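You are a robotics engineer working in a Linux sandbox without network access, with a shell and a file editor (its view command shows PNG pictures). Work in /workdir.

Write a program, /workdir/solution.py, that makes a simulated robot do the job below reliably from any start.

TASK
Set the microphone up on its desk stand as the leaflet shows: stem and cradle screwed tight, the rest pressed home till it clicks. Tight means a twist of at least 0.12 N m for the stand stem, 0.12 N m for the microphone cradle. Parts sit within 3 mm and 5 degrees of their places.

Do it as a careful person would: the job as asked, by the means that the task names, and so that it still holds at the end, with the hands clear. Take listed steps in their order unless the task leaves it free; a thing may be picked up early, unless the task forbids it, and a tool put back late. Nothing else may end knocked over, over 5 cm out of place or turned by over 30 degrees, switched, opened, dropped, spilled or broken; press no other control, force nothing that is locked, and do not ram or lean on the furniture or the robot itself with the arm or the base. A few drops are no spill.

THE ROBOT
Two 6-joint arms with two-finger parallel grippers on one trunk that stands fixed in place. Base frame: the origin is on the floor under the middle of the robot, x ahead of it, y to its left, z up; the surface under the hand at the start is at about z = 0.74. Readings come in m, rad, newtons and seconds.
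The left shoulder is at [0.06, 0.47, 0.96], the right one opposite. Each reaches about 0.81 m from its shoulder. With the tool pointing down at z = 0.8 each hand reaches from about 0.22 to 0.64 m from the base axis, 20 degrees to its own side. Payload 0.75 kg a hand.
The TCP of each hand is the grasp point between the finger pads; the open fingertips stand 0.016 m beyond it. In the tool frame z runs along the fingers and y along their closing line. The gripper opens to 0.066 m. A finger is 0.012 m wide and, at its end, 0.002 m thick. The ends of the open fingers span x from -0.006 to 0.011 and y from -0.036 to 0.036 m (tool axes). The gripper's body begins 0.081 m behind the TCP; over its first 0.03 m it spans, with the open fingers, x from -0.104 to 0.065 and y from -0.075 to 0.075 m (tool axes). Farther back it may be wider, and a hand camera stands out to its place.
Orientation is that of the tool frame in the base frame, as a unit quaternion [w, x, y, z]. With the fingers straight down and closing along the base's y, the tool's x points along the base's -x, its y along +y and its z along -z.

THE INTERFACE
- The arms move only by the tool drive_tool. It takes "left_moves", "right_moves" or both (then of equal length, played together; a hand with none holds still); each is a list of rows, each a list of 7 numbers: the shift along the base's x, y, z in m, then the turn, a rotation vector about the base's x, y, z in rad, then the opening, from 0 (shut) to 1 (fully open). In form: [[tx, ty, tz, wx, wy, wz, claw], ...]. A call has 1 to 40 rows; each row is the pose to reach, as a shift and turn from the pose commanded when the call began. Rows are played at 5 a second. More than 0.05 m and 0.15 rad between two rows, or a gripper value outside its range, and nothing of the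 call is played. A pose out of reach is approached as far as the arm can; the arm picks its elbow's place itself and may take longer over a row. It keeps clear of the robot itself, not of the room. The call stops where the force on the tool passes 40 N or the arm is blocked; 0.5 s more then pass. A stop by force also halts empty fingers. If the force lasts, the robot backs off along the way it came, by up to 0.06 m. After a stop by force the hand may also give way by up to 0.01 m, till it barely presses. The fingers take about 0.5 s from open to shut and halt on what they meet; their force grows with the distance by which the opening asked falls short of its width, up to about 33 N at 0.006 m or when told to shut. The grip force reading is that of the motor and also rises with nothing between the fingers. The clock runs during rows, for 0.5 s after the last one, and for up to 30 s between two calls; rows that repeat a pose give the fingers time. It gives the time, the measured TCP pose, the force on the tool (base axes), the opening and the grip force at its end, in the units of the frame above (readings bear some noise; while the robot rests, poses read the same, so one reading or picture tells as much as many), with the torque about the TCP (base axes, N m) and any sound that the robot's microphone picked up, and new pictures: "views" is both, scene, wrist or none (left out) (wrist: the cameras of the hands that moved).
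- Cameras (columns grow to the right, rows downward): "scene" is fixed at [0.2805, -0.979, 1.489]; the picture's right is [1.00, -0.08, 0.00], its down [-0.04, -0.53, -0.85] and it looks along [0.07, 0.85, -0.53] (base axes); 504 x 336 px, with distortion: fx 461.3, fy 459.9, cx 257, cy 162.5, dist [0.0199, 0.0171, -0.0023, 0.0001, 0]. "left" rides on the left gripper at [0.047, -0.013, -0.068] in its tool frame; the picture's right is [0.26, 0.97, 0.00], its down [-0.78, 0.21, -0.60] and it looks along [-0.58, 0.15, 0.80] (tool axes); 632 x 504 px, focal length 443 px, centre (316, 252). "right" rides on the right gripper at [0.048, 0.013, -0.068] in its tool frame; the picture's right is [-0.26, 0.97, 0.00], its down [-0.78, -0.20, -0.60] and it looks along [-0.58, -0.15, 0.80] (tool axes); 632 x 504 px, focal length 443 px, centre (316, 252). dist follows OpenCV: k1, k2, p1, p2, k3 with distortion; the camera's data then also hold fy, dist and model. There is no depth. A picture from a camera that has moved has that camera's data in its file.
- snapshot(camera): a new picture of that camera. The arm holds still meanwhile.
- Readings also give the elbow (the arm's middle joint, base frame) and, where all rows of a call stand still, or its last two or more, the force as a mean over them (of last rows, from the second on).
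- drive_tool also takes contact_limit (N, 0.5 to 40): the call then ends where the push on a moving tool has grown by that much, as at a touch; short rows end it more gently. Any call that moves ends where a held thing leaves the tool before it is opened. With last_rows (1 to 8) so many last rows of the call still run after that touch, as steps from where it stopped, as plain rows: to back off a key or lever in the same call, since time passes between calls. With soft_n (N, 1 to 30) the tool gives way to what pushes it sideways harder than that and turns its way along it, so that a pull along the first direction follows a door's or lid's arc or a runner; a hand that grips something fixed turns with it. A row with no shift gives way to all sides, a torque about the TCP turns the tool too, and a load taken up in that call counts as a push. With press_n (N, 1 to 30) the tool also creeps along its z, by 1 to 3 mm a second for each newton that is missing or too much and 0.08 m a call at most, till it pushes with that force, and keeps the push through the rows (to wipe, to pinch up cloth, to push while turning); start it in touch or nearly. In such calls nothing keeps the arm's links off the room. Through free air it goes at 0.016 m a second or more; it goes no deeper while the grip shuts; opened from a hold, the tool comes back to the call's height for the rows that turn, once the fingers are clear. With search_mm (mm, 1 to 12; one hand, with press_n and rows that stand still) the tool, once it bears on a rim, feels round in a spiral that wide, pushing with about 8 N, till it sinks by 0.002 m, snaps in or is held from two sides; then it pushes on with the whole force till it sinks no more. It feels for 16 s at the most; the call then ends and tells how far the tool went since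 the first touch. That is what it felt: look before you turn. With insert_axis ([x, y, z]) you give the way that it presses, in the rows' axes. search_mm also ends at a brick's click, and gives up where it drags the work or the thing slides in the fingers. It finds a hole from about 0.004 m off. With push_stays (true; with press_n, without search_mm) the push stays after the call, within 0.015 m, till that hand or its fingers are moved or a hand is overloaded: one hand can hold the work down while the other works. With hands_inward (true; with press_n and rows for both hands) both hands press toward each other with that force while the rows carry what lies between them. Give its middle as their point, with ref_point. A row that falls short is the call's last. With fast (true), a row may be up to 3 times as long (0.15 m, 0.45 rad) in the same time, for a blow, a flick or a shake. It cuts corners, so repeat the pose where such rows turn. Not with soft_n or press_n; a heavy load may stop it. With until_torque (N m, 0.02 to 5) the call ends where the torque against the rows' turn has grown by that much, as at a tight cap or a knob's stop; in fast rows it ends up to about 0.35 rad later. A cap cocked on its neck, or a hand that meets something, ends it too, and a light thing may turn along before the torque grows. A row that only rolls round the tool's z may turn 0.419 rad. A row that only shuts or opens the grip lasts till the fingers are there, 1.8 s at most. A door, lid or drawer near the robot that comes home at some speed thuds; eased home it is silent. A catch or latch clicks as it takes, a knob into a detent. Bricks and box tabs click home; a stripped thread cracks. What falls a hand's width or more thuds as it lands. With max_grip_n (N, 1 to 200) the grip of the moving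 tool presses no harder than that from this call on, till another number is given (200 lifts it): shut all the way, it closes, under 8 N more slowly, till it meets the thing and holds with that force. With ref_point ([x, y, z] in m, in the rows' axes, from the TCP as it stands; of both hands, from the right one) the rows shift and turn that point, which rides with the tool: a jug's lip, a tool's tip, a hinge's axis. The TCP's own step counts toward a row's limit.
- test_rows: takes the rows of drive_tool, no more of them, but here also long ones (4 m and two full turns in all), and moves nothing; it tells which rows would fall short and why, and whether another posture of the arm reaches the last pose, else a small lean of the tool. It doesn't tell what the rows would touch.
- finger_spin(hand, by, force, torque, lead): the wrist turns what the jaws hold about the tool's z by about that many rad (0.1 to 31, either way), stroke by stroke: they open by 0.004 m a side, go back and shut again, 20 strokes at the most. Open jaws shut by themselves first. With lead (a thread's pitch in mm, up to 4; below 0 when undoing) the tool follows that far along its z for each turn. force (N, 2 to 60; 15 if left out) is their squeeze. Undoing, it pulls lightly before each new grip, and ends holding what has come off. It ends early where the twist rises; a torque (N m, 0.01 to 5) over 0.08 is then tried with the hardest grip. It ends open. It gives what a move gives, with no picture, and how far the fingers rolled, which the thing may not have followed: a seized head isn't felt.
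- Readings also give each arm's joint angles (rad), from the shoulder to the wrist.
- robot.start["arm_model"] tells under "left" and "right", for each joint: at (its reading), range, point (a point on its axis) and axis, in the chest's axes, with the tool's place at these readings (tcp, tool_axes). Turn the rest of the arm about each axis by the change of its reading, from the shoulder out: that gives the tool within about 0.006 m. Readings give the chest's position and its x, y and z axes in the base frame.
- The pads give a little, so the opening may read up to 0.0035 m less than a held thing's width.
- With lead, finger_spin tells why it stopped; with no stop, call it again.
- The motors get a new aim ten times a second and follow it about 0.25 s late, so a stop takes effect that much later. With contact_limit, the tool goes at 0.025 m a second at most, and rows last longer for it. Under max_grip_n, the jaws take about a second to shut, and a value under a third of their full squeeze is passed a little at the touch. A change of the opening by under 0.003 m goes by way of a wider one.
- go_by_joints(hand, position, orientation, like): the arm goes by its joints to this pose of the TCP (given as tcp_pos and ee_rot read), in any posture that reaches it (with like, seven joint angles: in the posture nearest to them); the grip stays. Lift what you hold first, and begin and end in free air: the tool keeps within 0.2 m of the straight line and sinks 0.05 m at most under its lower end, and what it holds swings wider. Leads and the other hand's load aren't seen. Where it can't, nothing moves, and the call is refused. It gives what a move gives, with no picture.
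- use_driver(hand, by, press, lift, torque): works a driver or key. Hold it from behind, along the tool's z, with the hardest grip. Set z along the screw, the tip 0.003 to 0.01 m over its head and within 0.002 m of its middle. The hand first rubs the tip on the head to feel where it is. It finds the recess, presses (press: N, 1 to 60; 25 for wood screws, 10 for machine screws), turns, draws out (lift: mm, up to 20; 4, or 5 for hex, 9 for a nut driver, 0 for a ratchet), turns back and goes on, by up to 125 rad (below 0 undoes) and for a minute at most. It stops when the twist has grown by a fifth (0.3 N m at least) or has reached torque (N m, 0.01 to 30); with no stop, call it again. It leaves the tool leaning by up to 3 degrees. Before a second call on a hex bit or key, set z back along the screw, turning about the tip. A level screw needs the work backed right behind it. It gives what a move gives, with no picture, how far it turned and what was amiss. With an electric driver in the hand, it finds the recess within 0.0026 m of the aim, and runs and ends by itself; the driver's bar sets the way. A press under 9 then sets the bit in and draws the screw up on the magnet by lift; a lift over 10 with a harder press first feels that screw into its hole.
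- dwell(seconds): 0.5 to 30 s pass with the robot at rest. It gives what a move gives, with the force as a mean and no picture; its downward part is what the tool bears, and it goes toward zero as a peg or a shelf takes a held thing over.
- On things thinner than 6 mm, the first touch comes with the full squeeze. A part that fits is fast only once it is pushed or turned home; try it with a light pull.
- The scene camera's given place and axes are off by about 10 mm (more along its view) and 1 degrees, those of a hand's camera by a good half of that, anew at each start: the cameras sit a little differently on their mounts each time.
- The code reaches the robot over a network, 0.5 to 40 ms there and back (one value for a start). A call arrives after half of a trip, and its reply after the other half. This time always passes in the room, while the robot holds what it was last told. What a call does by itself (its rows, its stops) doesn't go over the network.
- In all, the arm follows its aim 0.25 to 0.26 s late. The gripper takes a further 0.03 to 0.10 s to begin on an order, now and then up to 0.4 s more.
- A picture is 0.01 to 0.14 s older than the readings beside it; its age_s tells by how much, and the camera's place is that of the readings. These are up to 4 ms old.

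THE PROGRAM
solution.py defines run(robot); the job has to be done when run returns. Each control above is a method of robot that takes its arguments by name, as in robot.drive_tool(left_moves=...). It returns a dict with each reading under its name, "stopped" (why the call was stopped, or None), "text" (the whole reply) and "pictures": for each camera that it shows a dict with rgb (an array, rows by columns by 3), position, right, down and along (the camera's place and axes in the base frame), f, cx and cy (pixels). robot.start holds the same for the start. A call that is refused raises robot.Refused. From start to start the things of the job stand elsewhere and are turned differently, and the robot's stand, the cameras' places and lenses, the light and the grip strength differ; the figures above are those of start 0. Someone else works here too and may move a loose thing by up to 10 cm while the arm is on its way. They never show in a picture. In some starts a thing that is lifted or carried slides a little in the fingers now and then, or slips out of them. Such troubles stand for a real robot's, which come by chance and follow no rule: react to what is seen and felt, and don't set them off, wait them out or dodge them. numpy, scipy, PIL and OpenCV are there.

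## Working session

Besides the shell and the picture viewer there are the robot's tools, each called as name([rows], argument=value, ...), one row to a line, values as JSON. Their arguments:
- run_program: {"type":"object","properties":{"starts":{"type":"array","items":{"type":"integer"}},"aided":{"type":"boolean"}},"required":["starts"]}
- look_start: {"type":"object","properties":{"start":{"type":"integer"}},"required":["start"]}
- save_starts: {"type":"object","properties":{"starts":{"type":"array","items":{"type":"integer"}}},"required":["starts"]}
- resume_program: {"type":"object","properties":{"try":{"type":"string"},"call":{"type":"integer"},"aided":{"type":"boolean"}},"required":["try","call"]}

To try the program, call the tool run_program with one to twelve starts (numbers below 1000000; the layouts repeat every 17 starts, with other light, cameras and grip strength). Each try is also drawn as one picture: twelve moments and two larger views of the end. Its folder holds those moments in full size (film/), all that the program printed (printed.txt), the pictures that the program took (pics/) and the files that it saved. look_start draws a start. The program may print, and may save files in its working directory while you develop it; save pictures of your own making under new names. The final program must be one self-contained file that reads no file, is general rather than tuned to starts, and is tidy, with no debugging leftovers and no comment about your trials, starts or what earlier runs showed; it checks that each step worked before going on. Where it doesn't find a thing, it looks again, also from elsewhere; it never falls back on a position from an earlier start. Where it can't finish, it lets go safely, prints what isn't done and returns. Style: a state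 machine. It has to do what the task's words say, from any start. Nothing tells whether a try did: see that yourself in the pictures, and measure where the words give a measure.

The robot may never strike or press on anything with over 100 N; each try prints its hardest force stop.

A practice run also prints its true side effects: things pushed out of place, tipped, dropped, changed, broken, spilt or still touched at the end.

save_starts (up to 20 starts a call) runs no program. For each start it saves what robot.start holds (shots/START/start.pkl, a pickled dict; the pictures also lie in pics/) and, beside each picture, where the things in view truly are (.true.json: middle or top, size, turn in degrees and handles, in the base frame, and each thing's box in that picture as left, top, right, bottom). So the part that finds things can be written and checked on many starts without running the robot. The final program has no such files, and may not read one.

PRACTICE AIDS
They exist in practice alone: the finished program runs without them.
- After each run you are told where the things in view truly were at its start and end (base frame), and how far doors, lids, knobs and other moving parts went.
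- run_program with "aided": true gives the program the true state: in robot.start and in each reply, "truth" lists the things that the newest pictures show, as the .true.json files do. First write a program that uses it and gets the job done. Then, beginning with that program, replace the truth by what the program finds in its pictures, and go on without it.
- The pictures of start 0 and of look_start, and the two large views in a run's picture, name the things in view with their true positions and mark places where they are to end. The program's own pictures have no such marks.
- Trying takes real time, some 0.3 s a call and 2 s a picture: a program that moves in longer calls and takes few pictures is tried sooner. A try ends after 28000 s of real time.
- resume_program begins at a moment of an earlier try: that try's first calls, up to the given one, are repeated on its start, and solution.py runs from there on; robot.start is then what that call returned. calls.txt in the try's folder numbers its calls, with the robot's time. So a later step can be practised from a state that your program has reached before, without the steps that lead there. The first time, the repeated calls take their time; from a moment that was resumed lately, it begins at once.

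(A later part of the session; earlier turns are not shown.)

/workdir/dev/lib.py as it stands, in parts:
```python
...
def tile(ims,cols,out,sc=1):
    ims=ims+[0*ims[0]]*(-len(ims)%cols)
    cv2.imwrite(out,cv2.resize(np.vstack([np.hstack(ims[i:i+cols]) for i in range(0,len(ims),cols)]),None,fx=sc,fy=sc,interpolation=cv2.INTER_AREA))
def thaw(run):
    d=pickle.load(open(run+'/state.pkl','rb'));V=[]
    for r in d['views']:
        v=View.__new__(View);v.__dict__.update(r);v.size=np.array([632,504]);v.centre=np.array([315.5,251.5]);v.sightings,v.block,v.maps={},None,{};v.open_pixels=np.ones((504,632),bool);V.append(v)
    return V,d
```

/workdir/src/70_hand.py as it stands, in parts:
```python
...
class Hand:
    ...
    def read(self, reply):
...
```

```bash
cd /workdir && cat src/80_job* dev/harness.py dev/lib.py dev/show.py dev/ed.py; ls dev runs | head -120
```

```text
# ---------------------------------------------------------------- the job

LOOSE, ENTERED, FAST, CHECKED = "not put on", "put on but not fast", "fast but not checked", "done"
TIGHT_TWIST, AMPLE_TWIST = 0.2, 0.29
MOST_TROUBLES = 10


class Job:
    """The state machine. Each state is a method that returns the next state; the last returns None."""

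    def __init__(self, robot):
        self.robot, self.world = robot, World()
        self.room = Room(self.world)
        self.hands = {side: Hand(robot, side, self.world, self.room) for side in ("right", "left")}
        for side, hand in self.hands.items():
            self.world.add(View(side, robot.start["pictures"][side], hand.q, hand.width))
        self.scout = Scout(self.world, self.room, self.hands)
        self.planner = Planner(self.world, self.room, self.hands)
        self.stage = dict.fromkeys(PARTS, LOOSE)
        self.name = self.hand = self.turn = self.riding = None
        self.troubles = dict.fromkeys([None, *PARTS], 0)

    def run(self):
        state = self.survey
        while state:
            try:
                state = state()
            except (Trouble, self.robot.Refused) as trouble:
                self.troubles[self.name] += 1
                state, self.trouble = self.recover, trouble

    # ---- helpers

    @property
    def part(self):
        return PARTS[self.name]

    def seat(self):
        return self.world.where("base") @ self.part.seat

    def off_seat(self):
        """The part's pose in the axes of its seat."""
        T, side = self.world.where(self.name), self.world.held_by(self.name)
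        return inverse(self.seat()) @ (self.hands[side].tool @ T if side else T)

    def aim(self, height):
        """The tool pose that has the held part at a height over its seat."""
        return self.seat() @ pose(height * Z) @ self.turn @ inverse(self.world.where(self.name))

    def reach_for(self, hand, name, hold, opening, distance=BACK_OFF):
        """Brings the open fingers round a thing, looking at it from close by first."""
        hand.grip(opening)
        hand.travel(hand.joints(standing_off(self.world.where(name) @ hold, distance), np.zeros(6)))
        self.scout.glance(hand, name)
        hand.move(backed(self.world.where(name) @ hold, distance / 2))
        hand.settle(self.world.where(name) @ hold, PAD, within=2 * MM)

    def close_on(self, hand, name, hold, width):
        """Looks once more, centres the fingers and grips."""
        self.scout.glance(hand, name)
        hand.settle(self.world.where(name) @ hold, PAD)
        hand.grip(0)
        if not width - 0.0045 < hand.width < width + 0.002:
            raise Trouble(f"the fingers did not close on the {name}")

    def take_over(self, hand):
        """Notes that the part now goes with the hand."""
        self.hand = hand
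        self.world.put(self.name, inverse(hand.tool) @ self.world.where(self.name), IN_HAND, hand.side)

    def lower(self, height, most):
        """Lowers the held part to a height over its seat. Where it stays, the push grows up to a force."""
        hand, force = self.hand, 0.2
        for _ in range(25):
            before = self.off_seat()[2, 3]
            if before < height or force > most or hand.clicked:
                break
            hand.expect_free(hand.follow([hand.joints(self.aim(before - 0.004))], force, hold=2))
            force = force + 2 if self.off_seat()[2, 3] > before - MM else max(0.2, force - 2)

    def let_go(self):
        hand = self.hand
        hand.push(0.5)
        self.world.put(self.name, self.seat() @ pose(self.off_seat()[2, 3] * Z) @ self.turn, ON_STAND)
        hand.grip(opening_for(self.part.width))
        hand.back_off(BACK_OFF)

    # ---- states

    def survey(self):
        self.scout.survey()
        return self.choose

    def choose(self):
        """Picks the next step from what is done and what is in hand."""
        self.name = next((name for name, stage in self.stage.items() if stage != CHECKED), None)
        if self.world.lost:
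            return self.find
        if not self.name:
            return self.finish
        if self.world.held_by(self.name):
            return self.enter
        stage = self.stage[self.name]
        if stage == FAST:
            return self.check
        if self.part.turning_grip and self.planner.upright_ease(self.world.where("base")) < 0.2 * (stage == LOOSE):
            return self.draw_base_near
        return self.screw if stage == ENTERED and self.part.turning_grip else self.pick

    def find(self):
        for name in list(self.world.lost):
            self.scout.find(name)
        if self.riding is not None:
            self.world.put(self.name, self.seat() @ self.riding, ON_STAND)
            self.riding = None
        return self.choose

    def draw_base_near(self):
        """Slides the base a little, so that an upright hand reaches over it."""
        shift = self.planner.base_shift()
        hand, hold = self.planner.drag(shift)
        self.reach_for(self.scout.use(hand), "base", hold, SOCKET_WIDTH + GAP)
        self.close_on(hand, "base", hold, SOCKET_WIDTH)
        start = hand.tool
        hand.settle(shifted(start, shift), step=0.004, within=1.5 * MM)
        self.world.renew("base", hand.tool @ inverse(start) @ self.world.where("base"))
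        hand.grip(SOCKET_WIDTH + GAP)
        hand.back_off(BACK_OFF)
        self.scout.glance(hand, "base")
        return self.choose

    def pick(self):
        hand, hold = self.planner.pick(self.name)
        self.reach_for(self.scout.use(hand), self.name, hold, opening_for(self.part.width))
        self.close_on(hand, self.name, hold, self.part.width)
        self.take_over(hand)
        if self.stage[self.name] == ENTERED:
            self.turn = pose(R=spin(2, yaw_of(self.off_seat())))
            return self.press
        hand.move(shifted(hand.tool, LIFT * Z), step=0.006)
        self.scout.glance(hand, self.name)
        return self.enter

    def hand_over(self):
        giver = self.hand
        taker = next(hand for hand in self.hands.values() if hand is not giver)
        posture, hold = self.planner.hand_over(giver, taker, self.name)
        giver.travel(posture)
        self.scout.glance(giver, self.name)
        held = self.world.things[self.name]
        self.world.put(self.name, giver.tool @ self.world.where(self.name), IN_HAND, spread=2)
        try:
            self.reach_for(taker, self.name, hold, opening_for(self.part.width))
            self.close_on(taker, self.name, hold, self.part.width)
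        except Trouble as trouble:
            self.world.things[self.name] = held
            raise Trouble(f"the {self.name} was not handed over: {trouble}")
        giver.grip(opening_for(self.part.width))
        self.take_over(taker)
        giver.back_off(BACK_OFF)
        self.scout.glance(taker, self.name)
        return self.enter

    def enter(self):
        """Lines the held part up over its partner and lowers it past the rim."""
        hand, part, glance = self.hand, self.part, self.scout.glance
        self.turn = self.planner.place(hand, self.name)
        if self.turn is None:
            return self.hand_over
        mouth = apply(self.seat(), grid([-0.012, 0.012], [-0.012, 0.012], part.entry + np.array([-0.02, -0.01, 0])))
        self.scout.peek(self.scout.use(hand), self.aim(part.entry + HOVER), "base", mouth)
        hand.travel(hand.joints(self.aim(part.entry + HOVER)))
        hand.clicked = False
        glance(hand, self.name, "base")
        for attempt in range(4):
            for _ in range(3):
                hand.settle(self.aim(part.entry + 4 * MM), self.world.where(self.name)[:3, 3], 0.8 * MM, 0.004)
                glance(hand, self.name, "base")
                if np.linalg.norm(self.off_seat()[:2, 3]) < 1.2 * MM:
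                    break
            self.lower(part.inside - 2 * MM, 3)
            if attempt:
                hand.feel_in()
            glance(hand, self.name, "base")
            if self.off_seat()[2, 3] < (part.entry + part.inside) / 2 - 0.3 * MM:
                self.stage[self.name] = ENTERED
                return self.start_thread if part.turning_grip else self.press
            hand.move(shifted(hand.tool, 0.005 * Z))
        raise Trouble(f"the {self.name} does not go on")

    def start_thread(self):
        """Gives the part its first bit of a turn, so that it stays on when let go."""
        hand, height = self.hand, self.off_seat()[2, 3]
        Q = [hand.q]
        for _ in range(8):
            self.turn = self.turn @ pose(R=spin(2, -0.07))
            Q.append(hand.joints(self.aim(height), Q[-1]))
        Q = np.array(Q)
        clear = self.room.clearance(hand.side, Q, opening_for(self.part.width), None, ()) > 0.004
        hand.follow(Q[:max(1, np.argmin(np.r_[clear & (ease(Q) > 0), False]))], 4)
        self.let_go()
        return self.choose

    def screw(self):
        """Turns the part down stroke by stroke with an upright hand, till it is tight."""
        stroke = self.planner.stroke(self.name)
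        if not stroke:
            return self.draw_base_near
        hand, first, last = stroke
        height, width = self.part.turning_grip
        opening = min(width + GAP, FULL_OPENING)

        def hold():
            T = self.world.where(self.name)
            q = self.planner.upright_posture(hand, self.name, T) + [0, 0, 0, 0, 0, first]
            return inverse(T) @ self.world.tool(hand.side, q) @ pose(-1.5 * MM * X)

        self.reach_for(self.scout.use(hand), self.name, hold(), opening, 0.08)
        for _ in range(int(45 / (last - first))):
            self.scout.glance(hand, self.name, "base")
            hand.settle(self.world.where(self.name) @ hold(), PAD)
            hand.grip(0)
            if abs(hand.width - width) > 0.0045:
                raise Trouble(f"the fingers did not close on the {self.name}")
            hand.push(6)
            tight = hand.roll(last - first, 0.1, until_torque=0.1)["stopped"] and self.tighten(hand)
            hand.push(0.5)
            hand.grip(opening)
            if tight:
                self.stage[self.name] = FAST
                hand.back_off(0.08)
                return self.check
            hand.roll(first - hand.q[5], 0.3)
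        raise Trouble(f"the {self.name} does not come tight")

    def tighten(self, hand):
        """Twists in small steps, pressing the base to the table, till the twist is ample or grows no more."""
        hand.push(10)
        twists = []
        while len(twists) < 16 and hand.q[5] < JOINT_HIGH[5] - 0.05:
            hand.roll(0.04, 0.1, hold=3)
            twists.append(hand.twist)
            if np.mean(twists[-2:]) > AMPLE_TWIST or len(twists) > 6 and np.mean(twists[-2:]) < np.mean(twists[-6:-3]):
                break
        return len(twists) > 1 and np.sort(twists)[-2:].mean() > TIGHT_TWIST

    def press(self):
        """Pushes the part down till it clicks."""
        self.lower(-0.02, 20)
        self.hand.push(6)
        self.let_go()
        if not self.hand.clicked and self.troubles[self.name] < 2:
            raise Trouble(f"the {self.name} did not click")
        self.stage[self.name] = FAST
        return self.check

    def check(self):
        """Looks whether the part sits in its place."""
        self.scout.inspect(self.name)
        T = self.off_seat()
        if np.linalg.norm(T[:3, 3]) > 2.5 * MM or lean_of(T) > 0.07:
            self.stage[self.name] = ENTERED
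            raise Trouble(f"the {self.name} is not in its place")
        self.world.fix(self.name, "base", self.part.seat)
        self.stage[self.name] = CHECKED
        return self.choose

    def recover(self):
        """Gets the hands clear after a failed step and notes what has gone missing."""
        world, name, trouble = self.world, self.name, self.trouble
        print("Trouble:", trouble)
        if self.troubles[name] > MOST_TROUBLES:
            return self.give_up
        if self.room.clutter is None:
            return self.survey
        for hand in self.hands.values():
            if hand.load and hand.grip(0) and hand.width < self.part.width / 3:
                world.lose(name, (hand.tool @ hand.load[1])[:3, 3])
                self.stage[name] = LOOSE
            if hand.load and self.stage[name] == ENTERED:
                self.let_go()
            elif hand.load:
                hand.withdraw(0.03 * Z)
            else:
                hand.grip(max(hand.claw * FULL_OPENING, hand.width + GAP * (hand.claw == 0)))
                hand.withdraw(-0.09 * hand.tool[:3, 2])
        missing = getattr(trouble, "name", None)
        if missing in world.things and not world.held_by(missing):
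            rides = name in world.things and world.things[name][0].rest == ON_STAND
            if rides and missing in (name, "base"):
                self.riding, missing = self.off_seat(), "base"
                del world.things[name]
            world.lose(missing, world.where(missing)[:3, 3])
        return self.choose

    def give_up(self):
        print("Not done:", "; ".join(f"the {name} is {stage}" for name, stage in self.stage.items() if stage != CHECKED))

    def finish(self):
        for hand in self.hands.values():
            self.scout.park(hand)
        print("The microphone is set up.")


def run(robot):
    Job(robot).run()


import pickle, time, os, traceback
np.set_printoptions(precision=4, suppress=True, linewidth=170)
VERBOSE=0;LOGF=open('log.txt','w')
NAMES={'stand stem':'stem','microphone body':'body','mesh grille':'grille','microphone cradle':'cradle','stand base':'base','shield holder':'holder','pop shield':'shield'}
def say(*a): print(*a,file=LOGF,flush=True)
class Spy:
    def __init__(s,robot): s.r=robot;s.start=robot.start;s.Refused=robot.Refused;s.n=0;s.log=[];s.truth={};s.clock=0
    def __getattr__(s,name):
        f=getattr(s.r,name)
        def call(**k):
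            r=f(**k);s.n+=1;s.clock=r.get('clock',s.clock)
            for t in r.get('truth') or []: s.truth[NAMES.get(t['name'],t['name'])]=t
            s.log.append((name,k,{a:b for a,b in r.items() if a!='pictures'}))
            if r.get('stopped') or r.get('heard'): say('  !',s.n,r.get('stopped'),r.get('heard'))
            return r
        return call
def overlay(w,v,names):
    im=(255*(v.rgb[...,::-1]/255.)**.7).astype(np.uint8).copy()
    for n in names:
        T=w.before_camera(v,n)
        for u in v.project(apply(T,w.edges(v,n,T)[0])):
            if (abs(u)<2000).all(): cv2.circle(im,tuple((u+.5).astype(int).tolist()),1,(0,255,0),-1)
    return np.ascontiguousarray(im[::-1,::-1])
def instrument(job,spy):
    w=job.world;os.makedirs('ov',exist_ok=True)
    def state(n):
        f=getattr(job,n)
        def g(*a):
            say('==',spy.n,'t%.0f'%spy.clock,n,job.name,job.hand and job.hand.side,*a);return f(*a)
        setattr(job,n,g)
    for n in 'survey find draw_base_near pick hand_over enter start_thread screw press check recover finish put_down give_up'.split():
        if hasattr(job,n): state(n)
    loc=job.scout.locate;sh=w.shows
    def shows(v,n):
        r=sh(v,n);say('  shows',n,len(v),r and round(r,2),w.where(n)[:3,3].round(3));return r
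    w.shows=shows
    fit=job.scout.fit
    def fit2(view,*names):
        old={n:w.where(n) for n in names};k=w.views.index(view)
        try: fit(view,*names)
        finally:
            out=[]
            for n in names:
                seen=view.sightings.get(w.things[n][0]);d=untwist(inverse(old[n])@w.where(n))
                out.append('%s %s'%(n,seen and 'q%.2f/%d d%s%s'%(seen.quality,seen.count,(d[:3]*1e3).round(1),np.degrees(d[3:]).round(1)+0)))
                t=spy.truth.get(n)
            if job.name in names and 'base' in names:
                T=job.off_seat();out.append('off%s l%.1f'%((T[:3,3]*1e3).round(1),np.degrees(lean_of(T))))
                t=spy.truth.get(job.name)
                if t: out.append('T%s %s'%(t['centre'],t.get('tilt')))
            say('  v%d c%d'%(k,spy.n),view.side[0],*out)
            cv2.imwrite('ov/%03d.jpg'%k,overlay(w,view,names))
    job.scout.fit=fit2
    for h in job.hands.values():
        def wrap_(h,n,show):
            f=getattr(h,n)
            def g(*a,**k):
                r=f(*a,**k);s=show(h,a,k)
                if s: say('    ',n,s)
                return r
            setattr(h,n,g)
        wrap_(h,'move',lambda h,a,k:VERBOSE and 'err %s dq %s lead %s'%(((h.tool[:3,3]-a[0][:3,3])*1e3).round(1),((h.q-h.joints(a[0]))*1e3).round(1),((h.lead-h.slack(h.q)[0])*1e3).round(1)))
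        wrap_(h,'grip',lambda h,a,k:a[0]==0 and 'w%.4f'%h.width)
        wrap_(h,'roll',lambda h,a,k:a[0]>0 and '%.2f q6 %.2f tw %.3f Fz %.1f'%(a[0],h.q[5],h.twist,h.force[2]))
        wrap_(h,'follow',lambda h,a,k:len(a)>1 and job.name in w.things and a[1] not in(.5,6,10) and 'F%g Fz %.1f off%s'%(a[1],h.force[2],(job.off_seat()[:3,3]*1e3).round(1)))
def run(robot):
    spy=Spy(robot);t=time.process_time();job=Job(spy);instrument(job,spy);w=job.world
    try: MAIN(job,spy)
    except Exception: print(traceback.format_exc()[-900:])
    print(spy.n,'calls, cpu %.0f'%(time.process_time()-t),[s for s in job.stage.values()])
    V=[dict(side=v.side,q=v.q,width=v.width,on_tool=v.on_tool,rgb=np.asarray(v.rgb).astype(np.uint8),focal=v.focal) for v in w.views]
    pickle.dump(dict(views=V,log=spy.log,x=w.x[:36],things={n:w.where(n) for n in w.things},clutter=job.room.clutter,mounts=w.mounts),open('state.pkl','wb'))
def MAIN(job,spy): job.run()
import glob,pickle,time,sys,json
exec(''.join(open(f).read()+'\n' for f in sorted(glob.glob('/workdir/src/[0-7]*.py'))))
np.set_printoptions(precision=4, suppress=True, linewidth=170)
NAMES={'stand stem':'stem','microphone body':'body','mesh grille':'grille','microphone cradle':'cradle','stand base':'base','shield holder':'holder','pop shield':'shield'}
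def fused(side,r):
    q=np.delete(r[side+'_joint angles'],2)*JOINT_SIGN[side];T=chain(side,q)[0];W=np.array([3.]*3+[1.]*3)
    e=np.r_[r[side+'_tcp_pos']-T[:3,3],unrot(from_quaternion(r[side+'_ee_rot'])@T[:3,:3].T)];J=jacobian(side,q)*W[:,None]
    return q+np.linalg.solve(J.T@J+np.eye(6),J.T@(W*e))
def load(run):
    V=[]
    for r in pickle.load(open(run+'/log.pkl','rb')):
        for c,p in (r.get('pictures') or {}).items():
            if c=='scene': continue
            st=r.get('_last',r);v=View(c,p,fused(c,st),st[c+'_gripper_width']);v.truth=r.get('truth');V.append(v)
    return V
def true_poses(things):
    P={}
    for t in things:
        n=NAMES.get(t['name'])
        if not n: continue
        R=rot([0,0,np.radians(t['yaw'])]);p=np.array([*t['centre'][:2],0.74])
        if n=='base': p-=R@[0.008,0,0]
        P[n]=pose(p,R)
    return P
def shot_truth(s):
    P={}
    for f in glob.glob('/workdir/shots/%d/pics/*.true.json'%(s%17)):
        j=json.load(open(f));P.update(true_poses(j if isinstance(j,list) else j['things']))
    return P
def draw(w,v,names=None,sc=1,up=True):
    im=cv2.resize((255*(v.rgb[...,::-1]/255.)**.7).astype(np.uint8),None,fx=sc,fy=sc,interpolation=cv2.INTER_CUBIC);m=w.mount(v.side)
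    for n in names or w.things:
        if w.held_by(n) not in(None,v.side): continue
        T=w.before_camera(v,n);eye=inverse(T)[:3,3];p,t,k=SHAPES[n].outline(eye);h=SHAPES[n].solids.hides(eye,p)|fingers_hide(v.width,m[:3,3],apply(m@T,p))
        for u in v.project(apply(T,p[~h])):
            if (abs(u)<2000).all(): cv2.circle(im,tuple(((u+.5)*sc).astype(int).tolist()),0 if sc<2 else 1,(0,255,0),-1)
    return np.ascontiguousarray(im[::-1,::-1]) if up else im
def tile(ims,cols,out,sc=1):
    ims=ims+[0*ims[0]]*(-len(ims)%cols)
    cv2.imwrite(out,cv2.resize(np.vstack([np.hstack(ims[i:i+cols]) for i in range(0,len(ims),cols)]),None,fx=sc,fy=sc,interpolation=cv2.INTER_AREA))
def thaw(run):
    d=pickle.load(open(run+'/state.pkl','rb'));V=[]
    for r in d['views']:
        v=View.__new__(View);v.__dict__.update(r);v.size=np.array([632,504]);v.centre=np.array([315.5,251.5]);v.sightings,v.block,v.maps={},None,{};v.open_pixels=np.ones((504,632),bool);V.append(v)
    return V,d
# show.py run cols scale views... : all things (final estimates) drawn in the views
exec(open('/workdir/dev/lib.py').read())
V,d=thaw(sys.argv[1]);w=World();w.x=d['x'].copy();w.mounts=d['mounts']
for n,T in d['things'].items():
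    if T[2,3]>.5: w.put(n,T,ON_STAND)
ims=[]
for k in sys.argv[4:]:
    im=draw(w,V[int(k)]);cv2.putText(im,k,(5,25),0,.8,(0,255,255),2);ims.append(im)
tile(ims,int(sys.argv[2]),'/workdir/m1.png',float(sys.argv[3]))
def _p(p): return p if p[0]=='/' else '/workdir/'+(p if '/' in p else 'src/'+p)
def edit(p,*pairs):
    p=_p(p);s=open(p).read()
    for a,b in pairs:
        assert s.count(a)==1,(p,a,s.count(a))
        s=s.replace(a,b)
    open(p,'w').write(s)
def between(p,a,b):
    s=open(_p(p)).read();i=s.index(a);return s[i:s.index(b,i) if b else None]
def swap(p,a,b,new): edit(p,(between(p,a,b),new))
dev:
base.py
c1.py
cal11.pkl
cal13.pkl
cal7.pkl
cal8.pkl
calG.pkl
calX.pkl
cals.py
crop.py
e1.py
e2.py
e3.py
e4.py
ed.py
f1.py
f2.py
fit0.pkl
fit1.pkl
fmean.pkl
g1.py
g2.py
g3.py
h1.py
h2.py
h3.py
h4.py
h5.py
h6.py
harness.py
kin.py
lib.py
look_log.py
mot.py
o1.txt
o2.txt
p1.py
p2.py
p3.py
p4.py
p5.py
p6.py
p7.py
p8.py
p9.py
phys.py
r1.py
s1.py
show.py
t1.py
t2.py
t3.py
t4.py
t5.py
t6.py
t7.py
t8.py
t9.py
u1.py
u2.py
v1.py
v2.py
v3.py
vis.py
w1.py
x1.py
x2.py
x3.py
x4.py

runs:
002_start13
003_start13
004_start4
005_start5
006_start11
006_start13
006_start7
006_start8
007_start11
008_start11
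008_start13
008_start7
009_start11
009_start13
010_start11
011_start11
012_start11
013_start11
014_start11
015_start11
016_start11
017_start11
018_start11
019_start11
020_start11
021_start11
022_start11
023_start11
024_start11
025_start11
026_start0
026_start6
027_start0
027_start1
027_start2
027_start3
027_start6
027_start9
028_start11
029_start11
030_start11
031_start11
032_start11
033_start11
034_start11
035_start11
036_start0
036_start11
```

```bash
cd /workdir && cp -r src bak/src_c && ls runs/036_start11 && cat runs/036_start11/log.txt | cut -c1-170 | head -330
```

```text
calls.txt
film
film.png
log.txt
ov
pics
printed.txt
solution.py
state.pkl
== 0 t0 survey None None
  shows shield 14 0.58 [0.451 0.077 0.74 ]
  shows cradle 14 0.47 [ 0.592 -0.214  0.74 ]
  shows grille 14 0.27 [ 0.591 -0.216  0.74 ]
  shows body 14 0.42 [ 0.448 -0.206  0.74 ]
  shows stem 14 0.47 [ 0.339 -0.198  0.74 ]
== 32 t62 find stem None
  shows grille 3 0.52 [0.579 0.024 0.74 ]
== 40 t101 pick stem None
  v21 c43 r stem q0.38/183 d[ 0.  -0.1  0.1][0.  0.1 0. ]
  v22 c47 r stem q0.34/177 d[0.1 0.1 0.5][ 0.  -0.2  0. ]
     grip w0.0168
  v23 c50 r stem q0.39/150 d[-0.5  0.3  0.7][-0.1 -0.2  0. ]
== 50 t115 enter stem right
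  v24 c52 r base q0.64/54 d[ 0.6 -1.3  0.4][0.1 0.  0.4]
  v25 c54 r stem q0.44/150 d[-0.1  0.  -0. ][0.1 0.1 0. ] base None off[ 0.4 -0.8 24. ] l0.1
  v26 c56 r stem q0.42/150 d[-0.  0.  0.][0. 0. 0.] base None off[ 0.1  0.3 13.7] l0.2
     follow F0.2 Fz -0.2 off[-0.   0.6  8.9]
     follow F0.2 Fz 4.6 off[0.5 0.6 5.8]
     follow F0.2 Fz 5.9 off[0.4 0.6 5.6]
     follow F2.2 Fz 12.6 off[0.4 0.9 5.5]
  v27 c61 r stem q0.42/151 d[ 0.  -0.2  0. ][-0.3  0.   0. ] base None off[0.4 0.7 5.5] l0.2
== 61 t127 start_thread stem right
     follow F4 Fz 5.7 off[0.5 0.6 5.6]
== 65 t134 screw stem right
  v28 c69 r stem q0.46/180 d[-0.9  0.5 -0.1][0.  0.3 0. ]
  v29 c72 r stem q0.35/140 d[-0.1 -0.8 -2.1][-0.3  0.1  0. ] base None off[-1.4  0.5  3.4] l0.4
     grip w0.0266
     roll 2.90 q6 1.45 tw 0.060 Fz 10.6
  v30 c80 r stem q0.34/126 d[-0.5  0.2 -0.3][ 0.2 -0.3  0. ] base None off[-1.7  1.1  3.1] l0.1
     grip w0.0270
     roll 2.90 q6 1.44 tw 0.094 Fz 10.2
  v31 c92 r stem q0.31/126 d[ 0.  -0.2 -1.1][-0.1  0.   0. ] base None off[-1.8  0.8  2. ] l0.2
     grip w0.0270
     roll 2.90 q6 1.45 tw 0.113 Fz 11.8
  v32 c100 r stem q0.33/125 d[ 0.1  0.2 -0.6][ 0.1 -0.1  0. ] base None off[-1.6  0.9  1.5] l0.1
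     grip w0.0270
     roll 2.90 q6 1.44 tw 0.078 Fz 7.0
  v33 c108 r stem q0.31/122 d[0.  0.2 0.5][ 0.  -0.2  0. ] base None off[-1.4  1.   2. ] l0.3
     grip w0.0270
     roll 2.90 q6 1.45 tw 0.054 Fz 7.5
  v34 c117 r stem q0.35/126 d[ 0.2  0.3 -0.4][0.1 0.  0. ] base None off[-1.   1.1  1.6] l0.2
     grip w0.0266
     roll 2.90 q6 1.44 tw 0.061 Fz 7.0
  v35 c128 r stem q0.33/124 d[-0.3 -0.1 -0.8][ 0.  -0.1  0. ] base None off[-1.4  1.2  0.8] l0.3
     grip w0.0272
     roll 2.90 q6 1.45 tw 0.034 Fz 5.2
  v36 c136 r stem q0.35/126 d[ 0.1 -0.2 -1.8][-0.1  0.4  0. ] base None off[-1.4  1.  -1. ] l0.1
     grip w0.0269
     roll 2.90 q6 1.45 tw 0.069 Fz 8.5
  v37 c146 r stem q0.33/129 d[0.2 0.3 0.4][ 0.1 -0.3  0. ] base None off[-1.   1.1 -0.6] l0.3
     grip w0.0272
  ! 152 stopped in row 7 (right hand): the torque grew by the amount asked; the commanded pose is now the measured one None
     roll 2.90 q6 -0.92 tw -0.134 Fz 0.7
     roll 0.04 q6 -0.92 tw 0.199 Fz 5.2
     roll 0.04 q6 -0.88 tw 0.187 Fz 6.6
     roll 0.04 q6 -0.83 tw 0.271 Fz 5.1
     roll 0.04 q6 -0.79 tw 0.190 Fz 4.0
     roll 0.04 q6 -0.75 tw 0.160 Fz 5.3
     roll 0.04 q6 -0.71 tw 0.170 Fz 5.8
     roll 0.04 q6 -0.67 tw 0.190 Fz 4.7
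== 163 t312 check stem right
  v38 c168 r base q0.59/195 d[ 0.2  1.  -0.7][-0.1  0.  -0.8] stem q0.45/186 d[ 0.9  0.4 -0.4][0.  0.4 0. ] off[-0.3 -0.2 -0.3] l0.2
  v39 c168 r base q0.55/197 d[-1.  -1.1  0.1][0.1 0.  0.2] stem q0.45/189 d[ 0.4 -0.3  0.3][ 0.1 -0.1  0. ] off[ 0.8  0.5 -0.2] l0.1
  shows grille 2 0.36 [0.58  0.024 0.74 ]
  shows cradle 2 0.33 [ 0.593 -0.214  0.74 ]
  shows body 2 0.06 [ 0.448 -0.205  0.74 ]
  shows shield 2 0.57 [0.452 0.076 0.74 ]
== 168 t322 find cradle right
  shows body 3 0.46 [ 0.447 -0.206  0.74 ]
== 174 t332 pick cradle right
  v43 c177 r cradle q0.50/207 d[ 0.3 -0.6  0.6][ 0.  -0.1  0. ]
  v44 c180 r cradle q0.43/193 d[-0.6  0.  -0.2][ 0.  -0.1  0. ]
     grip w0.0429
  v45 c187 r cradle q0.38/177 d[-0.4 -0.6  0.9][-0.1 -0.3  0. ]
== 187 t347 enter cradle right
  v46 c189 r base q0.48/140 d[0.5 1.3 0.3][0.3 0.  0. ]
  v47 c191 r cradle q0.41/179 d[-0.  0. -0.][0.  0.1 0. ] base q0.49/57 d[ 0.2 -0.4  0. ][0.  0.1 0. ] off[-0.3  0.4 25.6] l0.1
  v48 c195 r cradle q0.40/179 d[-0.  0. -0.][0. 0. 0.] base q0.42/58 d[-0.5  0.2 -0. ][-0.2 -0.1  0. ] off[ 1.3 -1.3 13.6] l0.1
  v49 c197 r cradle q0.40/179 d[ 0.  0. -0.][0. 0. 0.] base q0.54/55 d[ 0.3 -0.5  0. ][0.2 0.1 0. ] off[-0.9  0.8 14.1] l0.2
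  v50 c199 r cradle q0.40/179 d[ 0.  0. -0.][0. 0. 0.] base q0.52/57 d[ 0. -0.  0.][0. 0. 0.] off[ 0.5  0.3 13.4] l0.2
     follow F0.2 Fz 3.2 off[ 0.1 -0.5  9.5]
     follow F0.2 Fz 6.0 off[ 0.  -0.4  6.6]
     follow F0.2 Fz 9.3 off[-0.1 -0.3  6.4]
     follow F2.2 Fz 10.0 off[-0.  -0.1  6.5]
  v51 c204 r cradle q0.40/179 d[-0.1 -0.1 -0. ][-0.1  0.1  0. ] base q0.43/55 d[ 0.1 -0.4  0.3][0.3 0.3 0. ] off[-0.5  0.9  6.2] l0.5
== 204 t364 start_thread cradle right
     follow F4 Fz 6.2 off[-0.7 -2.1  6.5]
== 208 t370 screw cradle right
  v52 c211 r cradle q0.42/190 d[-1.5 -0.3 -0.6][ 0.1 -0.2  0. ]
  v53 c214 r cradle q0.42/181 d[-0.   0.1  0.2][-0.1  0.1  0. ] base q0.58/85 d[-0.  -2.1 -0.2][-0.4 -0.2  0. ] off[-0.1 -0.2  6.3] l0.1
     grip w0.0421
     roll 2.90 q6 2.64 tw 0.063 Fz 15.1
  v54 c221 r cradle q0.40/183 d[-0.4  0.3 -0.6][0. 0. 0.] base q0.56/113 d[-0.5 -0.5  0.1][0. 0. 0.] off[0.  0.  5.6] l0.0
     grip w0.0429
     roll 2.90 q6 2.64 tw 0.041 Fz 7.9
  v55 c231 r cradle q0.43/183 d[ 0.6  0.4 -1.1][ 0.1 -0.1  0. ] base q0.58/91 d[-0.2  1.1 -0.2][0. 0. 0.] off[ 0.1 -0.3  4.7] l0.1
     grip w0.0422
     roll 2.90 q6 2.64 tw 0.062 Fz 15.6
  v56 c238 r cradle q0.43/182 d[-0.4 -0.7 -0.6][-0.1  0.   0. ] base q0.54/94 d[ 0.6 -0.9  0. ][0. 0. 0.] off[-0.   0.   4.1] l0.1
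     grip w0.0429
     roll 2.90 q6 2.64 tw 0.063 Fz 12.1
  v57 c246 r cradle q0.41/182 d[ 0.   0.1 -0.5][0.  0.1 0. ] base q0.56/96 d[-0.1  0.1  0.1][0. 0. 0.] off[-0.1 -0.1  3.5] l0.0
     grip w0.0424
     roll 2.90 q6 2.64 tw 0.023 Fz 9.7
  v58 c255 r cradle q0.43/183 d[-0.1  0.2 -1.1][0. 0. 0.] base q0.58/109 d[-0.3 -0.1 -0.3][0. 0. 0.] off[-0.  -0.1  2.7] l0.1
     grip w0.0429
     roll 2.90 q6 2.65 tw -0.001 Fz 8.2
  v59 c264 r cradle q0.43/183 d[-0.1 -0.  -0.8][0. 0. 0.] base q0.59/99 d[ 0.  -0.1 -0. ][0. 0. 0.] off[-0.  -0.   1.9] l0.0
     grip w0.0426
     roll 2.90 q6 2.65 tw 0.099 Fz 9.3
  v60 c272 r cradle q0.43/183 d[-0.  -0.2 -0.7][0. 0. 0.] base q0.61/92 d[ 0.2 -0.1 -0. ][0. 0. 0.] off[-0.1 -0.1  1.2] l0.0
     grip w0.0427
     roll 2.90 q6 2.64 tw 0.066 Fz 10.5
  v61 c280 r cradle q0.43/183 d[ 0.4  0.2 -0.4][0. 0. 0.] base q0.58/108 d[-0.   0.5  0.2][0. 0. 0.] off[-0.1 -0.1  0.7] l0.0
     grip w0.0426
  ! 284 stopped in row 19 (right hand): the torque grew by the amount asked; the commanded pose is now the measured one None
     roll 2.90 q6 1.44 tw -0.100 Fz 2.8
     roll 0.04 q6 1.45 tw 0.120 Fz 10.5
     roll 0.04 q6 1.49 tw 0.216 Fz 5.5
     roll 0.04 q6 1.53 tw 0.140 Fz 9.2
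     roll 0.04 q6 1.57 tw 0.190 Fz 7.7
     roll 0.04 q6 1.61 tw 0.143 Fz 7.7
     roll 0.04 q6 1.65 tw 0.160 Fz 7.3
     roll 0.04 q6 1.69 tw 0.170 Fz 9.3
== 295 t545 check cradle right
  v62 c300 r base q0.52/307 d[-1.6 -0.9 -0.5][ 0.  -0.1  2.6] cradle q0.38/204 d[-1.4  0.7 -1.2][ 0.  -0.1  0. ] off[ 0.4 -0.2 -0. ] l0.1
  v63 c300 r base q0.56/332 d[1.1 1.2 0.4][0.  0.  0.3] cradle q0.48/228 d[ 0.7 -0.1  1.1][0.  0.2 0. ] off[-0.4 -0.7  0.6] l0.1
  shows grille 2 0.54 [0.579 0.024 0.74 ]
  shows body 2 0.51 [ 0.447 -0.206  0.74 ]
  shows shield 2 0.53 [0.451 0.076 0.74 ]
== 300 t551 pick body right
  v64 c304 r body q0.51/209 d[1.5 0.  0.9][ 0.  -0.1  0. ]
  v65 c307 r body q0.42/168 d[-0.7 -0.  -0.3][0.1 0.  0. ]
     grip w0.0291
  v66 c311 r body q0.39/161 d[ 0.5 -0.5  0.2][ 0.3 -0.1  0. ]
== 311 t569 enter body right
  v67 c313 r base q0.42/181 d[0.4 0.5 0.4][0. 0. 0.]
  v68 c315 r body q0.40/161 d[ 0.  -0.1 -0.2][-0.1  0.   0. ] base None off[ 0.9  0.4 43. ] l0.4
  v69 c319 r body q0.40/161 d[0. 0. 0.][ 0.1 -0.1  0. ] base None off[-0.   0.6 29.4] l0.1
     follow F0.2 Fz 2.1 off[ 0.3  0.2 25.4]
     follow F0.2 Fz 3.1 off[ 0.2  0.2 22.3]
     follow F0.2 Fz 6.7 off[-1.   0.9 22. ]
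     follow F2.2 Fz 0.6 off[ 0.1 -0.5 17.2]
  v70 c324 r body q0.38/158 d[-0.1 -0.9  0. ][-0.8  0.1  0. ] base None off[ 0.8 -1.  17.2] l0.9
== 324 t584 press body right
     follow F0.2 Fz 0.5 off[-0.  -0.6 13.5]
     follow F0.2 Fz 3.1 off[-0.  -0.4  9.1]
     follow F0.2 Fz 1.7 off[-0.2 -0.6  5.3]
     follow F0.2 Fz 2.3 off[-0.1 -0.4  2. ]
  ! 329 None snap
     follow F0.2 Fz 4.8 off[-0.4 -0.2  0.2]
== 333 t596 check body right
  v71 c338 r base q0.48/507 d[-1.1 -0.8 -0.5][-0.1  0.  -0.1] body q0.51/181 d[-1.2  0.1 -0.5][-0.1  0.1  0. ] off[ 0.3 -0.3 -0.2] l0.1
  v72 c338 r base q0.52/521 d[-0.4  0.2 -0.1][0.2 0.1 0.1] body q0.51/66 d[ 0.1 -0.5  0.1][ 0.1 -0.1  0. ] off[ 1.  -0.4 -0. ] l0.2
  shows grille 2 0.42 [0.579 0.024 0.74 ]
  shows shield 2 0.51 [0.451 0.076 0.74 ]
== 338 t604 pick grille right
  v73 c343 l grille q0.31/98 d[0.4 1.1 0.6][0. 0. 0.]
  v74 c346 l grille q0.28/93 d[ 4.7 -5.1 -0.6][ 0.  -0.1  0. ]
     grip w0.0342
  v75 c352 l grille q0.26/80 d[-0.7 -3.1 -0. ][-0.7  0.3  0. ]
== 352 t625 enter grille left
  v76 c355 l base q0.41/78 d[-0.8 -1.7  0.6][-0.2 -0.1  0. ]
  v77 c357 l grille q0.27/81 d[-0.1 -0.1 -0.2][-0.1  0.3  0. ] base None off[ 0.2  0.6 48.5] l0.4
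  v78 c363 l grille q0.27/84 d[3.2 4.9 0.1][ 1.4 -1.   0. ] base None off[-5.5  0.5 40.8] l1.4
  v79 c367 l grille q0.30/83 d[-4.4  0.2  4.2][-0.5  1.4  0. ] base q0.29/45 d[-0.   0.3 -0.1][0. 0. 0.] off[ 1.8 -4.8 41.4] l1.6
  v80 c369 l grille q0.27/82 d[-0.9  0.4 -0. ][0.1 1.  0. ] base None off[ 0.6 -1.6 38.2] l1.5
     follow F0.2 Fz 3.9 off[-0.7  0.5 35.1]
     follow F0.2 Fz 3.4 off[-0.7  0.4 33. ]
     follow F0.2 Fz 3.8 off[-0.5  0.4 29.5]
     follow F0.2 Fz 2.9 off[-0.4  0.4 24.8]
     follow F0.2 Fz 3.6 off[-0.1  0.6 20.3]
  v81 c375 l grille q0.27/83 d[-0.4  0.5 -0. ][0.9 0.8 0. ] base q0.25/58 d[-0.3 -0.1  0.1][0. 0. 0.] off[ 0.1  0.2 20.1] l1.3
== 375 t655 press grille left
     follow F0.2 Fz -2.1 off[-1.   1.  15.3]
     follow F0.2 Fz 3.9 off[-0.5  0.8 13. ]
     follow F0.2 Fz 4.5 off[-0.3  1.3 12.2]
     follow F2.2 Fz 7.3 off[-0.2  1.  11.9]
     follow F4.2 Fz 10.5 off[-0.1  0.9 11.8]
     follow F6.2 Fz 12.7 off[-0.5  0.6 11.6]
     follow F8.2 Fz 14.7 off[-0.5  0.4 11.8]
     follow F10.2 Fz 16.3 off[-1.2  0.3 11.5]
     follow F12.2 Fz 19.5 off[-1.4  0.1 11.6]
     follow F14.2 Fz 21.5 off[-1.9 -0.7 11.6]
  ! 386 None snap
     follow F16.2 Fz 20.4 off[-5.1 -2.4 -0.2]
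== 390 t674 check grille left
  v82 c395 l base q0.45/615 d[ 1.1  1.1 -0.8][0.  0.1 0.2] grille q0.40/100 d[0.4 0.9 0.5][0. 0. 0.] off[-2.4 -1.1  1.4] l0.1
  v83 c395 l base q0.43/597 d[-0.3  0.5 -0.1][0.1 0.  0. ] grille q0.39/100 d[-0.1  0.  -0.1][0. 0. 0.] off[-2.  -1.5  1.5] l0.1
  shows shield 2 0.52 [0.451 0.075 0.74 ]
== 395 t682 recover grille left
== 399 t688 pick grille left
  v84 c403 r grille q0.44/98 d[-1.3 -3.4  0.5][-0.2  0.1  0. ]
  v85 c406 r grille q0.41/96 d[ 0.1  0.1 -0.5][-0.2  0.2  0. ]
     grip w0.0358
== 407 t701 press grille right
== 411 t707 check grille right
  v86 c416 r base q0.46/609 d[0.6 0.9 0.3][ 0.  -0.1 -0.1] grille q0.46/100 d[-0.8 -0.9  0. ][0.1 0.  0. ] off[ 0.9 -1.2  1.1] l0.2
  v87 c416 r base q0.43/619 d[-1.6  0.2  0.1][0.  0.1 0. ] grille q0.52/100 d[-0.2 -0.8  1.1][0. 0. 0.] off[ 2.9 -1.4  2.1] l0.1
  shows shield 2 0.6 [0.451 0.075 0.74 ]
== 416 t714 recover grille right
== 420 t720 pick grille right
  v88 c424 r grille q0.42/98 d[-0.8  0.3 -0.7][-0.1  0.1  0. ]
  v89 c427 r grille q0.43/96 d[ 0.5  0.3 -0.4][0.1 0.3 0. ]
     grip w0.0358
== 430 t733 press grille right
== 434 t739 check grille right
  v90 c439 r base q0.45/588 d[ 2.4 -1.5 -0.3][ 0.  -0.1  0. ] grille q0.54/100 d[-4.6  0.5  1.2][0.  0.1 0. ] off[-0.7 -2.8  2.3] l0.1
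  v91 c439 r base q0.41/511 d[-0.5  0.3  0.2][0.  0.1 0.2] grille q0.49/98 d[ 1.1 -3.4  0.6][0. 0. 0.] off[ 2.  -0.7  2.7] l0.1
  shows shield 2 0.54 [0.451 0.075 0.74 ]
== 439 t747 recover grille right
== 443 t753 pick grille right
  v92 c447 r grille q0.45/98 d[-0.3  1.1 -0.8][-0.1  0.1  0. ]
  v93 c450 r grille q0.44/96 d[ 0.7  0.3 -0.7][0.1 0.3 0. ]
     grip w0.0358
== 453 t766 press grille right
== 457 t771 check grille right
  v94 c462 r base q0.44/553 d[-1.  0.  0.][ 0.   0.1 -0.3] grille q0.49/98 d[-1.5 -0.4  1.4][0. 0. 0.] off[ 1.8 -1.3  2.3] l0.2
  v95 c462 r base q0.47/602 d[ 1.   1.1 -0.1][ 0.  -0.1  0.2] grille q0.52/102 d[-0.8 -0.  -0.2][ 0.  -0.1  0. ] off[ 1.5 -3.   2.2] l0.1
  shows shield 2 0.58 [0.451 0.076 0.74 ]
== 462 t778 recover grille right
== 466 t784 pick grille right
  v96 c470 r grille q0.45/98 d[ 0.8  0.4 -0.3][-0.1  0.1  0. ]
  v97 c473 r grille q0.39/96 d[ 0.3 -0.  -0.6][-0.2  0.2  0. ]
     grip w0.0358
== 474 t795 press grille right
== 478 t800 check grille right
  v98 c483 r base q0.46/587 d[-0. -1.  0.][ 0.   0.  -0.2] grille q0.55/100 d[-3.6  2.4  1.5][0. 0. 0.] off[-0.4 -3.2  2.9] l0.1
  v99 c483 r base q0.47/586 d[-0.4  0.5  0.2][0. 0. 0.] grille q0.54/102 d[-0.2 -0.   0.7][0. 0. 0.] off[-0.1 -3.9  3.4] l0.1
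  shows shield 2 0.58 [0.451 0.075 0.74 ]
== 483 t809 recover grille right
== 487 t815 pick grille right
  v100 c491 r grille q0.46/98 d[ 1.4 -2.5 -2. ][-0.1  0.1  0. ]
  v101 c494 r grille q0.41/96 d[ 0.1  0.5 -0.3][-0.1  0.3  0. ]
     grip w0.0358
== 496 t828 press grille right
== 500 t833 check grille right
  v102 c505 r base q0.45/493 d[-0.5 -0.5  0.1][ 0.   0.1 -0.2] grille q0.46/98 d[-0.7 -1.2  1.3][-0.1 -0.1  0. ] off[1.7 0.3 2.4] l0.1
  v103 c505 r base q0.48/637 d[-0.5 -0.6 -0.4][-0.1  0.   0.2] grille q0.46/102 d[-0.2 -0.2 -1. ][0.1 0.1 0. ] off[2.4 0.6 1.7] l0.1
  shows shield 2 0.5 [0.451 0.076 0.74 ]
== 505 t842 recover grille right
== 509 t848 pick grille right
  v104 c513 r grille q0.43/98 d[-1.   0.5 -0.2][-0.1  0.1  0. ]
  v105 c516 r grille q0.40/96 d[0.5 1.  0.2][0.1 0.3 0. ]
     grip w0.0358
== 518 t860 press grille right
== 522 t866 check grille right
  v106 c527 r base q0.46/438 d[ 1.1 -0.1  0.2][0.1 0.1 0.1] grille q0.52/96 d[-1.4 -1.7  0.5][0. 0. 0.] off[ 0.7 -0.1  1.9] l0.2
  v107 c527 r base q0.44/581 d[-0.7  0.4 -0.1][ 0.  -0.1  0. ] grille q0.52/100 d[-1.3  0.1  0.1][0. 0. 0.] off[ 2.1 -1.6  2.1] l0.1
  shows shield 2 0.59 [0.451 0.076 0.74 ]
== 527 t873 recover grille right
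== 531 t879 pick grille right
  v108 c535 r grille q0.45/98 d[ 0.4 -0.3 -0.2][-0.1  0.1  0. ]
  v109 c538 r grille q0.39/96 d[ 0.9  0.5 -0.5][-0.2  0.3  0. ]
     grip w0.0358
== 540 t891 press grille right
== 544 t896 check grille right
  v110 c549 r base q0.47/610 d[0.3 1.2 0.1][-0.1 -0.2 -0.1] grille q0.50/102 d[-0.6 -1.   0.5][0.1 0.  0. ] off[ 1.4 -1.5  1.8] l0.2
  v111 c549 r base q0.46/615 d[ 0.7 -0.3  0. ][ 0.   0.  -0.1] grille q0.51/102 d[-0.7  0.8 -0.9][-0.1  0.   0. ] off[ 0.1 -2.2  1. ] l0.1
  shows shield 2 0.63 [0.451 0.076 0.74 ]
== 549 t903 pick shield right
  v112 c553 r shield q0.54/139 d[ 1.  -2.2  0.9][-0.1  0.   0.8]
  v113 c556 r shield q0.52/83 d[-2.8  0.3  0.3][ 0.1 -0.1  1.4]
     grip w0.0054
  v114 c561 r shield q0.69/35 d[0.3 0.7 0. ][-0.4  0.5  1. ]
== 561 t919 enter shield right
== 561 t919 recover shield right
     grip w0.0054
== 565 t932 enter shield right
== 566 t934 recover shield right
     grip w0.0054
== 570 t949 enter shield right
== 571 t951 recover shield right
     grip w0.0058
== 575 t966 enter shield right
  v115 c579 r base q0.41/264 d[-0.3 -0.1  0.7][0.  0.1 0.1]
  v116 c581 r shield q0.51/36 d[-0.3 -0.1 -0. ][ 0.1 -0.1  0.8] base q0.34/83 d[ 0.6 -0.3 -0.9][0. 0. 0.] off[ 1.2  0.7 30.5] l0.2
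  v117 c584 r shield q0.53/35 d[ 0.2  0.1 -0.4][0.1 0.1 0. ] base q0.38/61 d[-0.4  0.   0.3][ 0.  -0.1  0. ] off[ 0.8 -0.4 17.4] l0.2
     follow F0.2 Fz 2.9 off[ 1.1 -0.6 13.7]
     follow F0.2 Fz 3.1 off[ 1.3  0.2 10.2]
     follow F0.2 Fz 2.7 off[1.4 0.2 6.8]
  v118 c588 r shield q0.54/36 d[-0.1 -0.3  0. ][-0.2 -0.2  0.2] base q0.47/68 d[0.4 0.2 0.2][0.  0.1 0. ] off[1.1 0.3 6.7] l0.3
== 588 t988 press shield right
     follow F0.2 Fz 2.5 off[1.  0.2 3.4]
     follow F0.2 Fz 4.8 off[1.3 0.2 0.5]
  ! 591 None snap
     follow F0.2 Fz 7.2 off[ 1.4  0.1 -0.7]
== 595 t997 check shield right
  v119 c600 r base q0.42/581 d[-1.   0.3 -0.2][ 0.  -0.1  0. ] shield q0.53/136 d[0.3 0.1 0.5][-0.1  0.   0. ] off[ 0.7 -0.4 -0.1] l0.1
  v120 c600 r base q0.46/395 d[-0.6 -0.1  0.3][0.  0.  0.1] shield q0.47/111 d[-0.1 -0.3  0.8][0.  0.1 0. ] off[ 1.4 -0.2  0.3] l0.1
== 600 t1009 finish None right
```

```bash
cd /workdir && cat > dev/c2.py <<'E'
exec(open('/workdir/dev/lib.py').read())
V,d=thaw('runs/036_start11')
ims=[]
for k in (73,74,75,84,85,82):
    im=(255*(V[k].rgb[...,::-1]/255.)**.7).astype(np.uint8)[::-1,::-1]
    ims.append(np.ascontiguousarray(im))
tile(ims,3,'/workdir/m1.png',1)
E
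export OMP_NUM_THREADS=1 OPENBLAS_NUM_THREADS=1; python dev/c2.py
```

```text
(no output)
```

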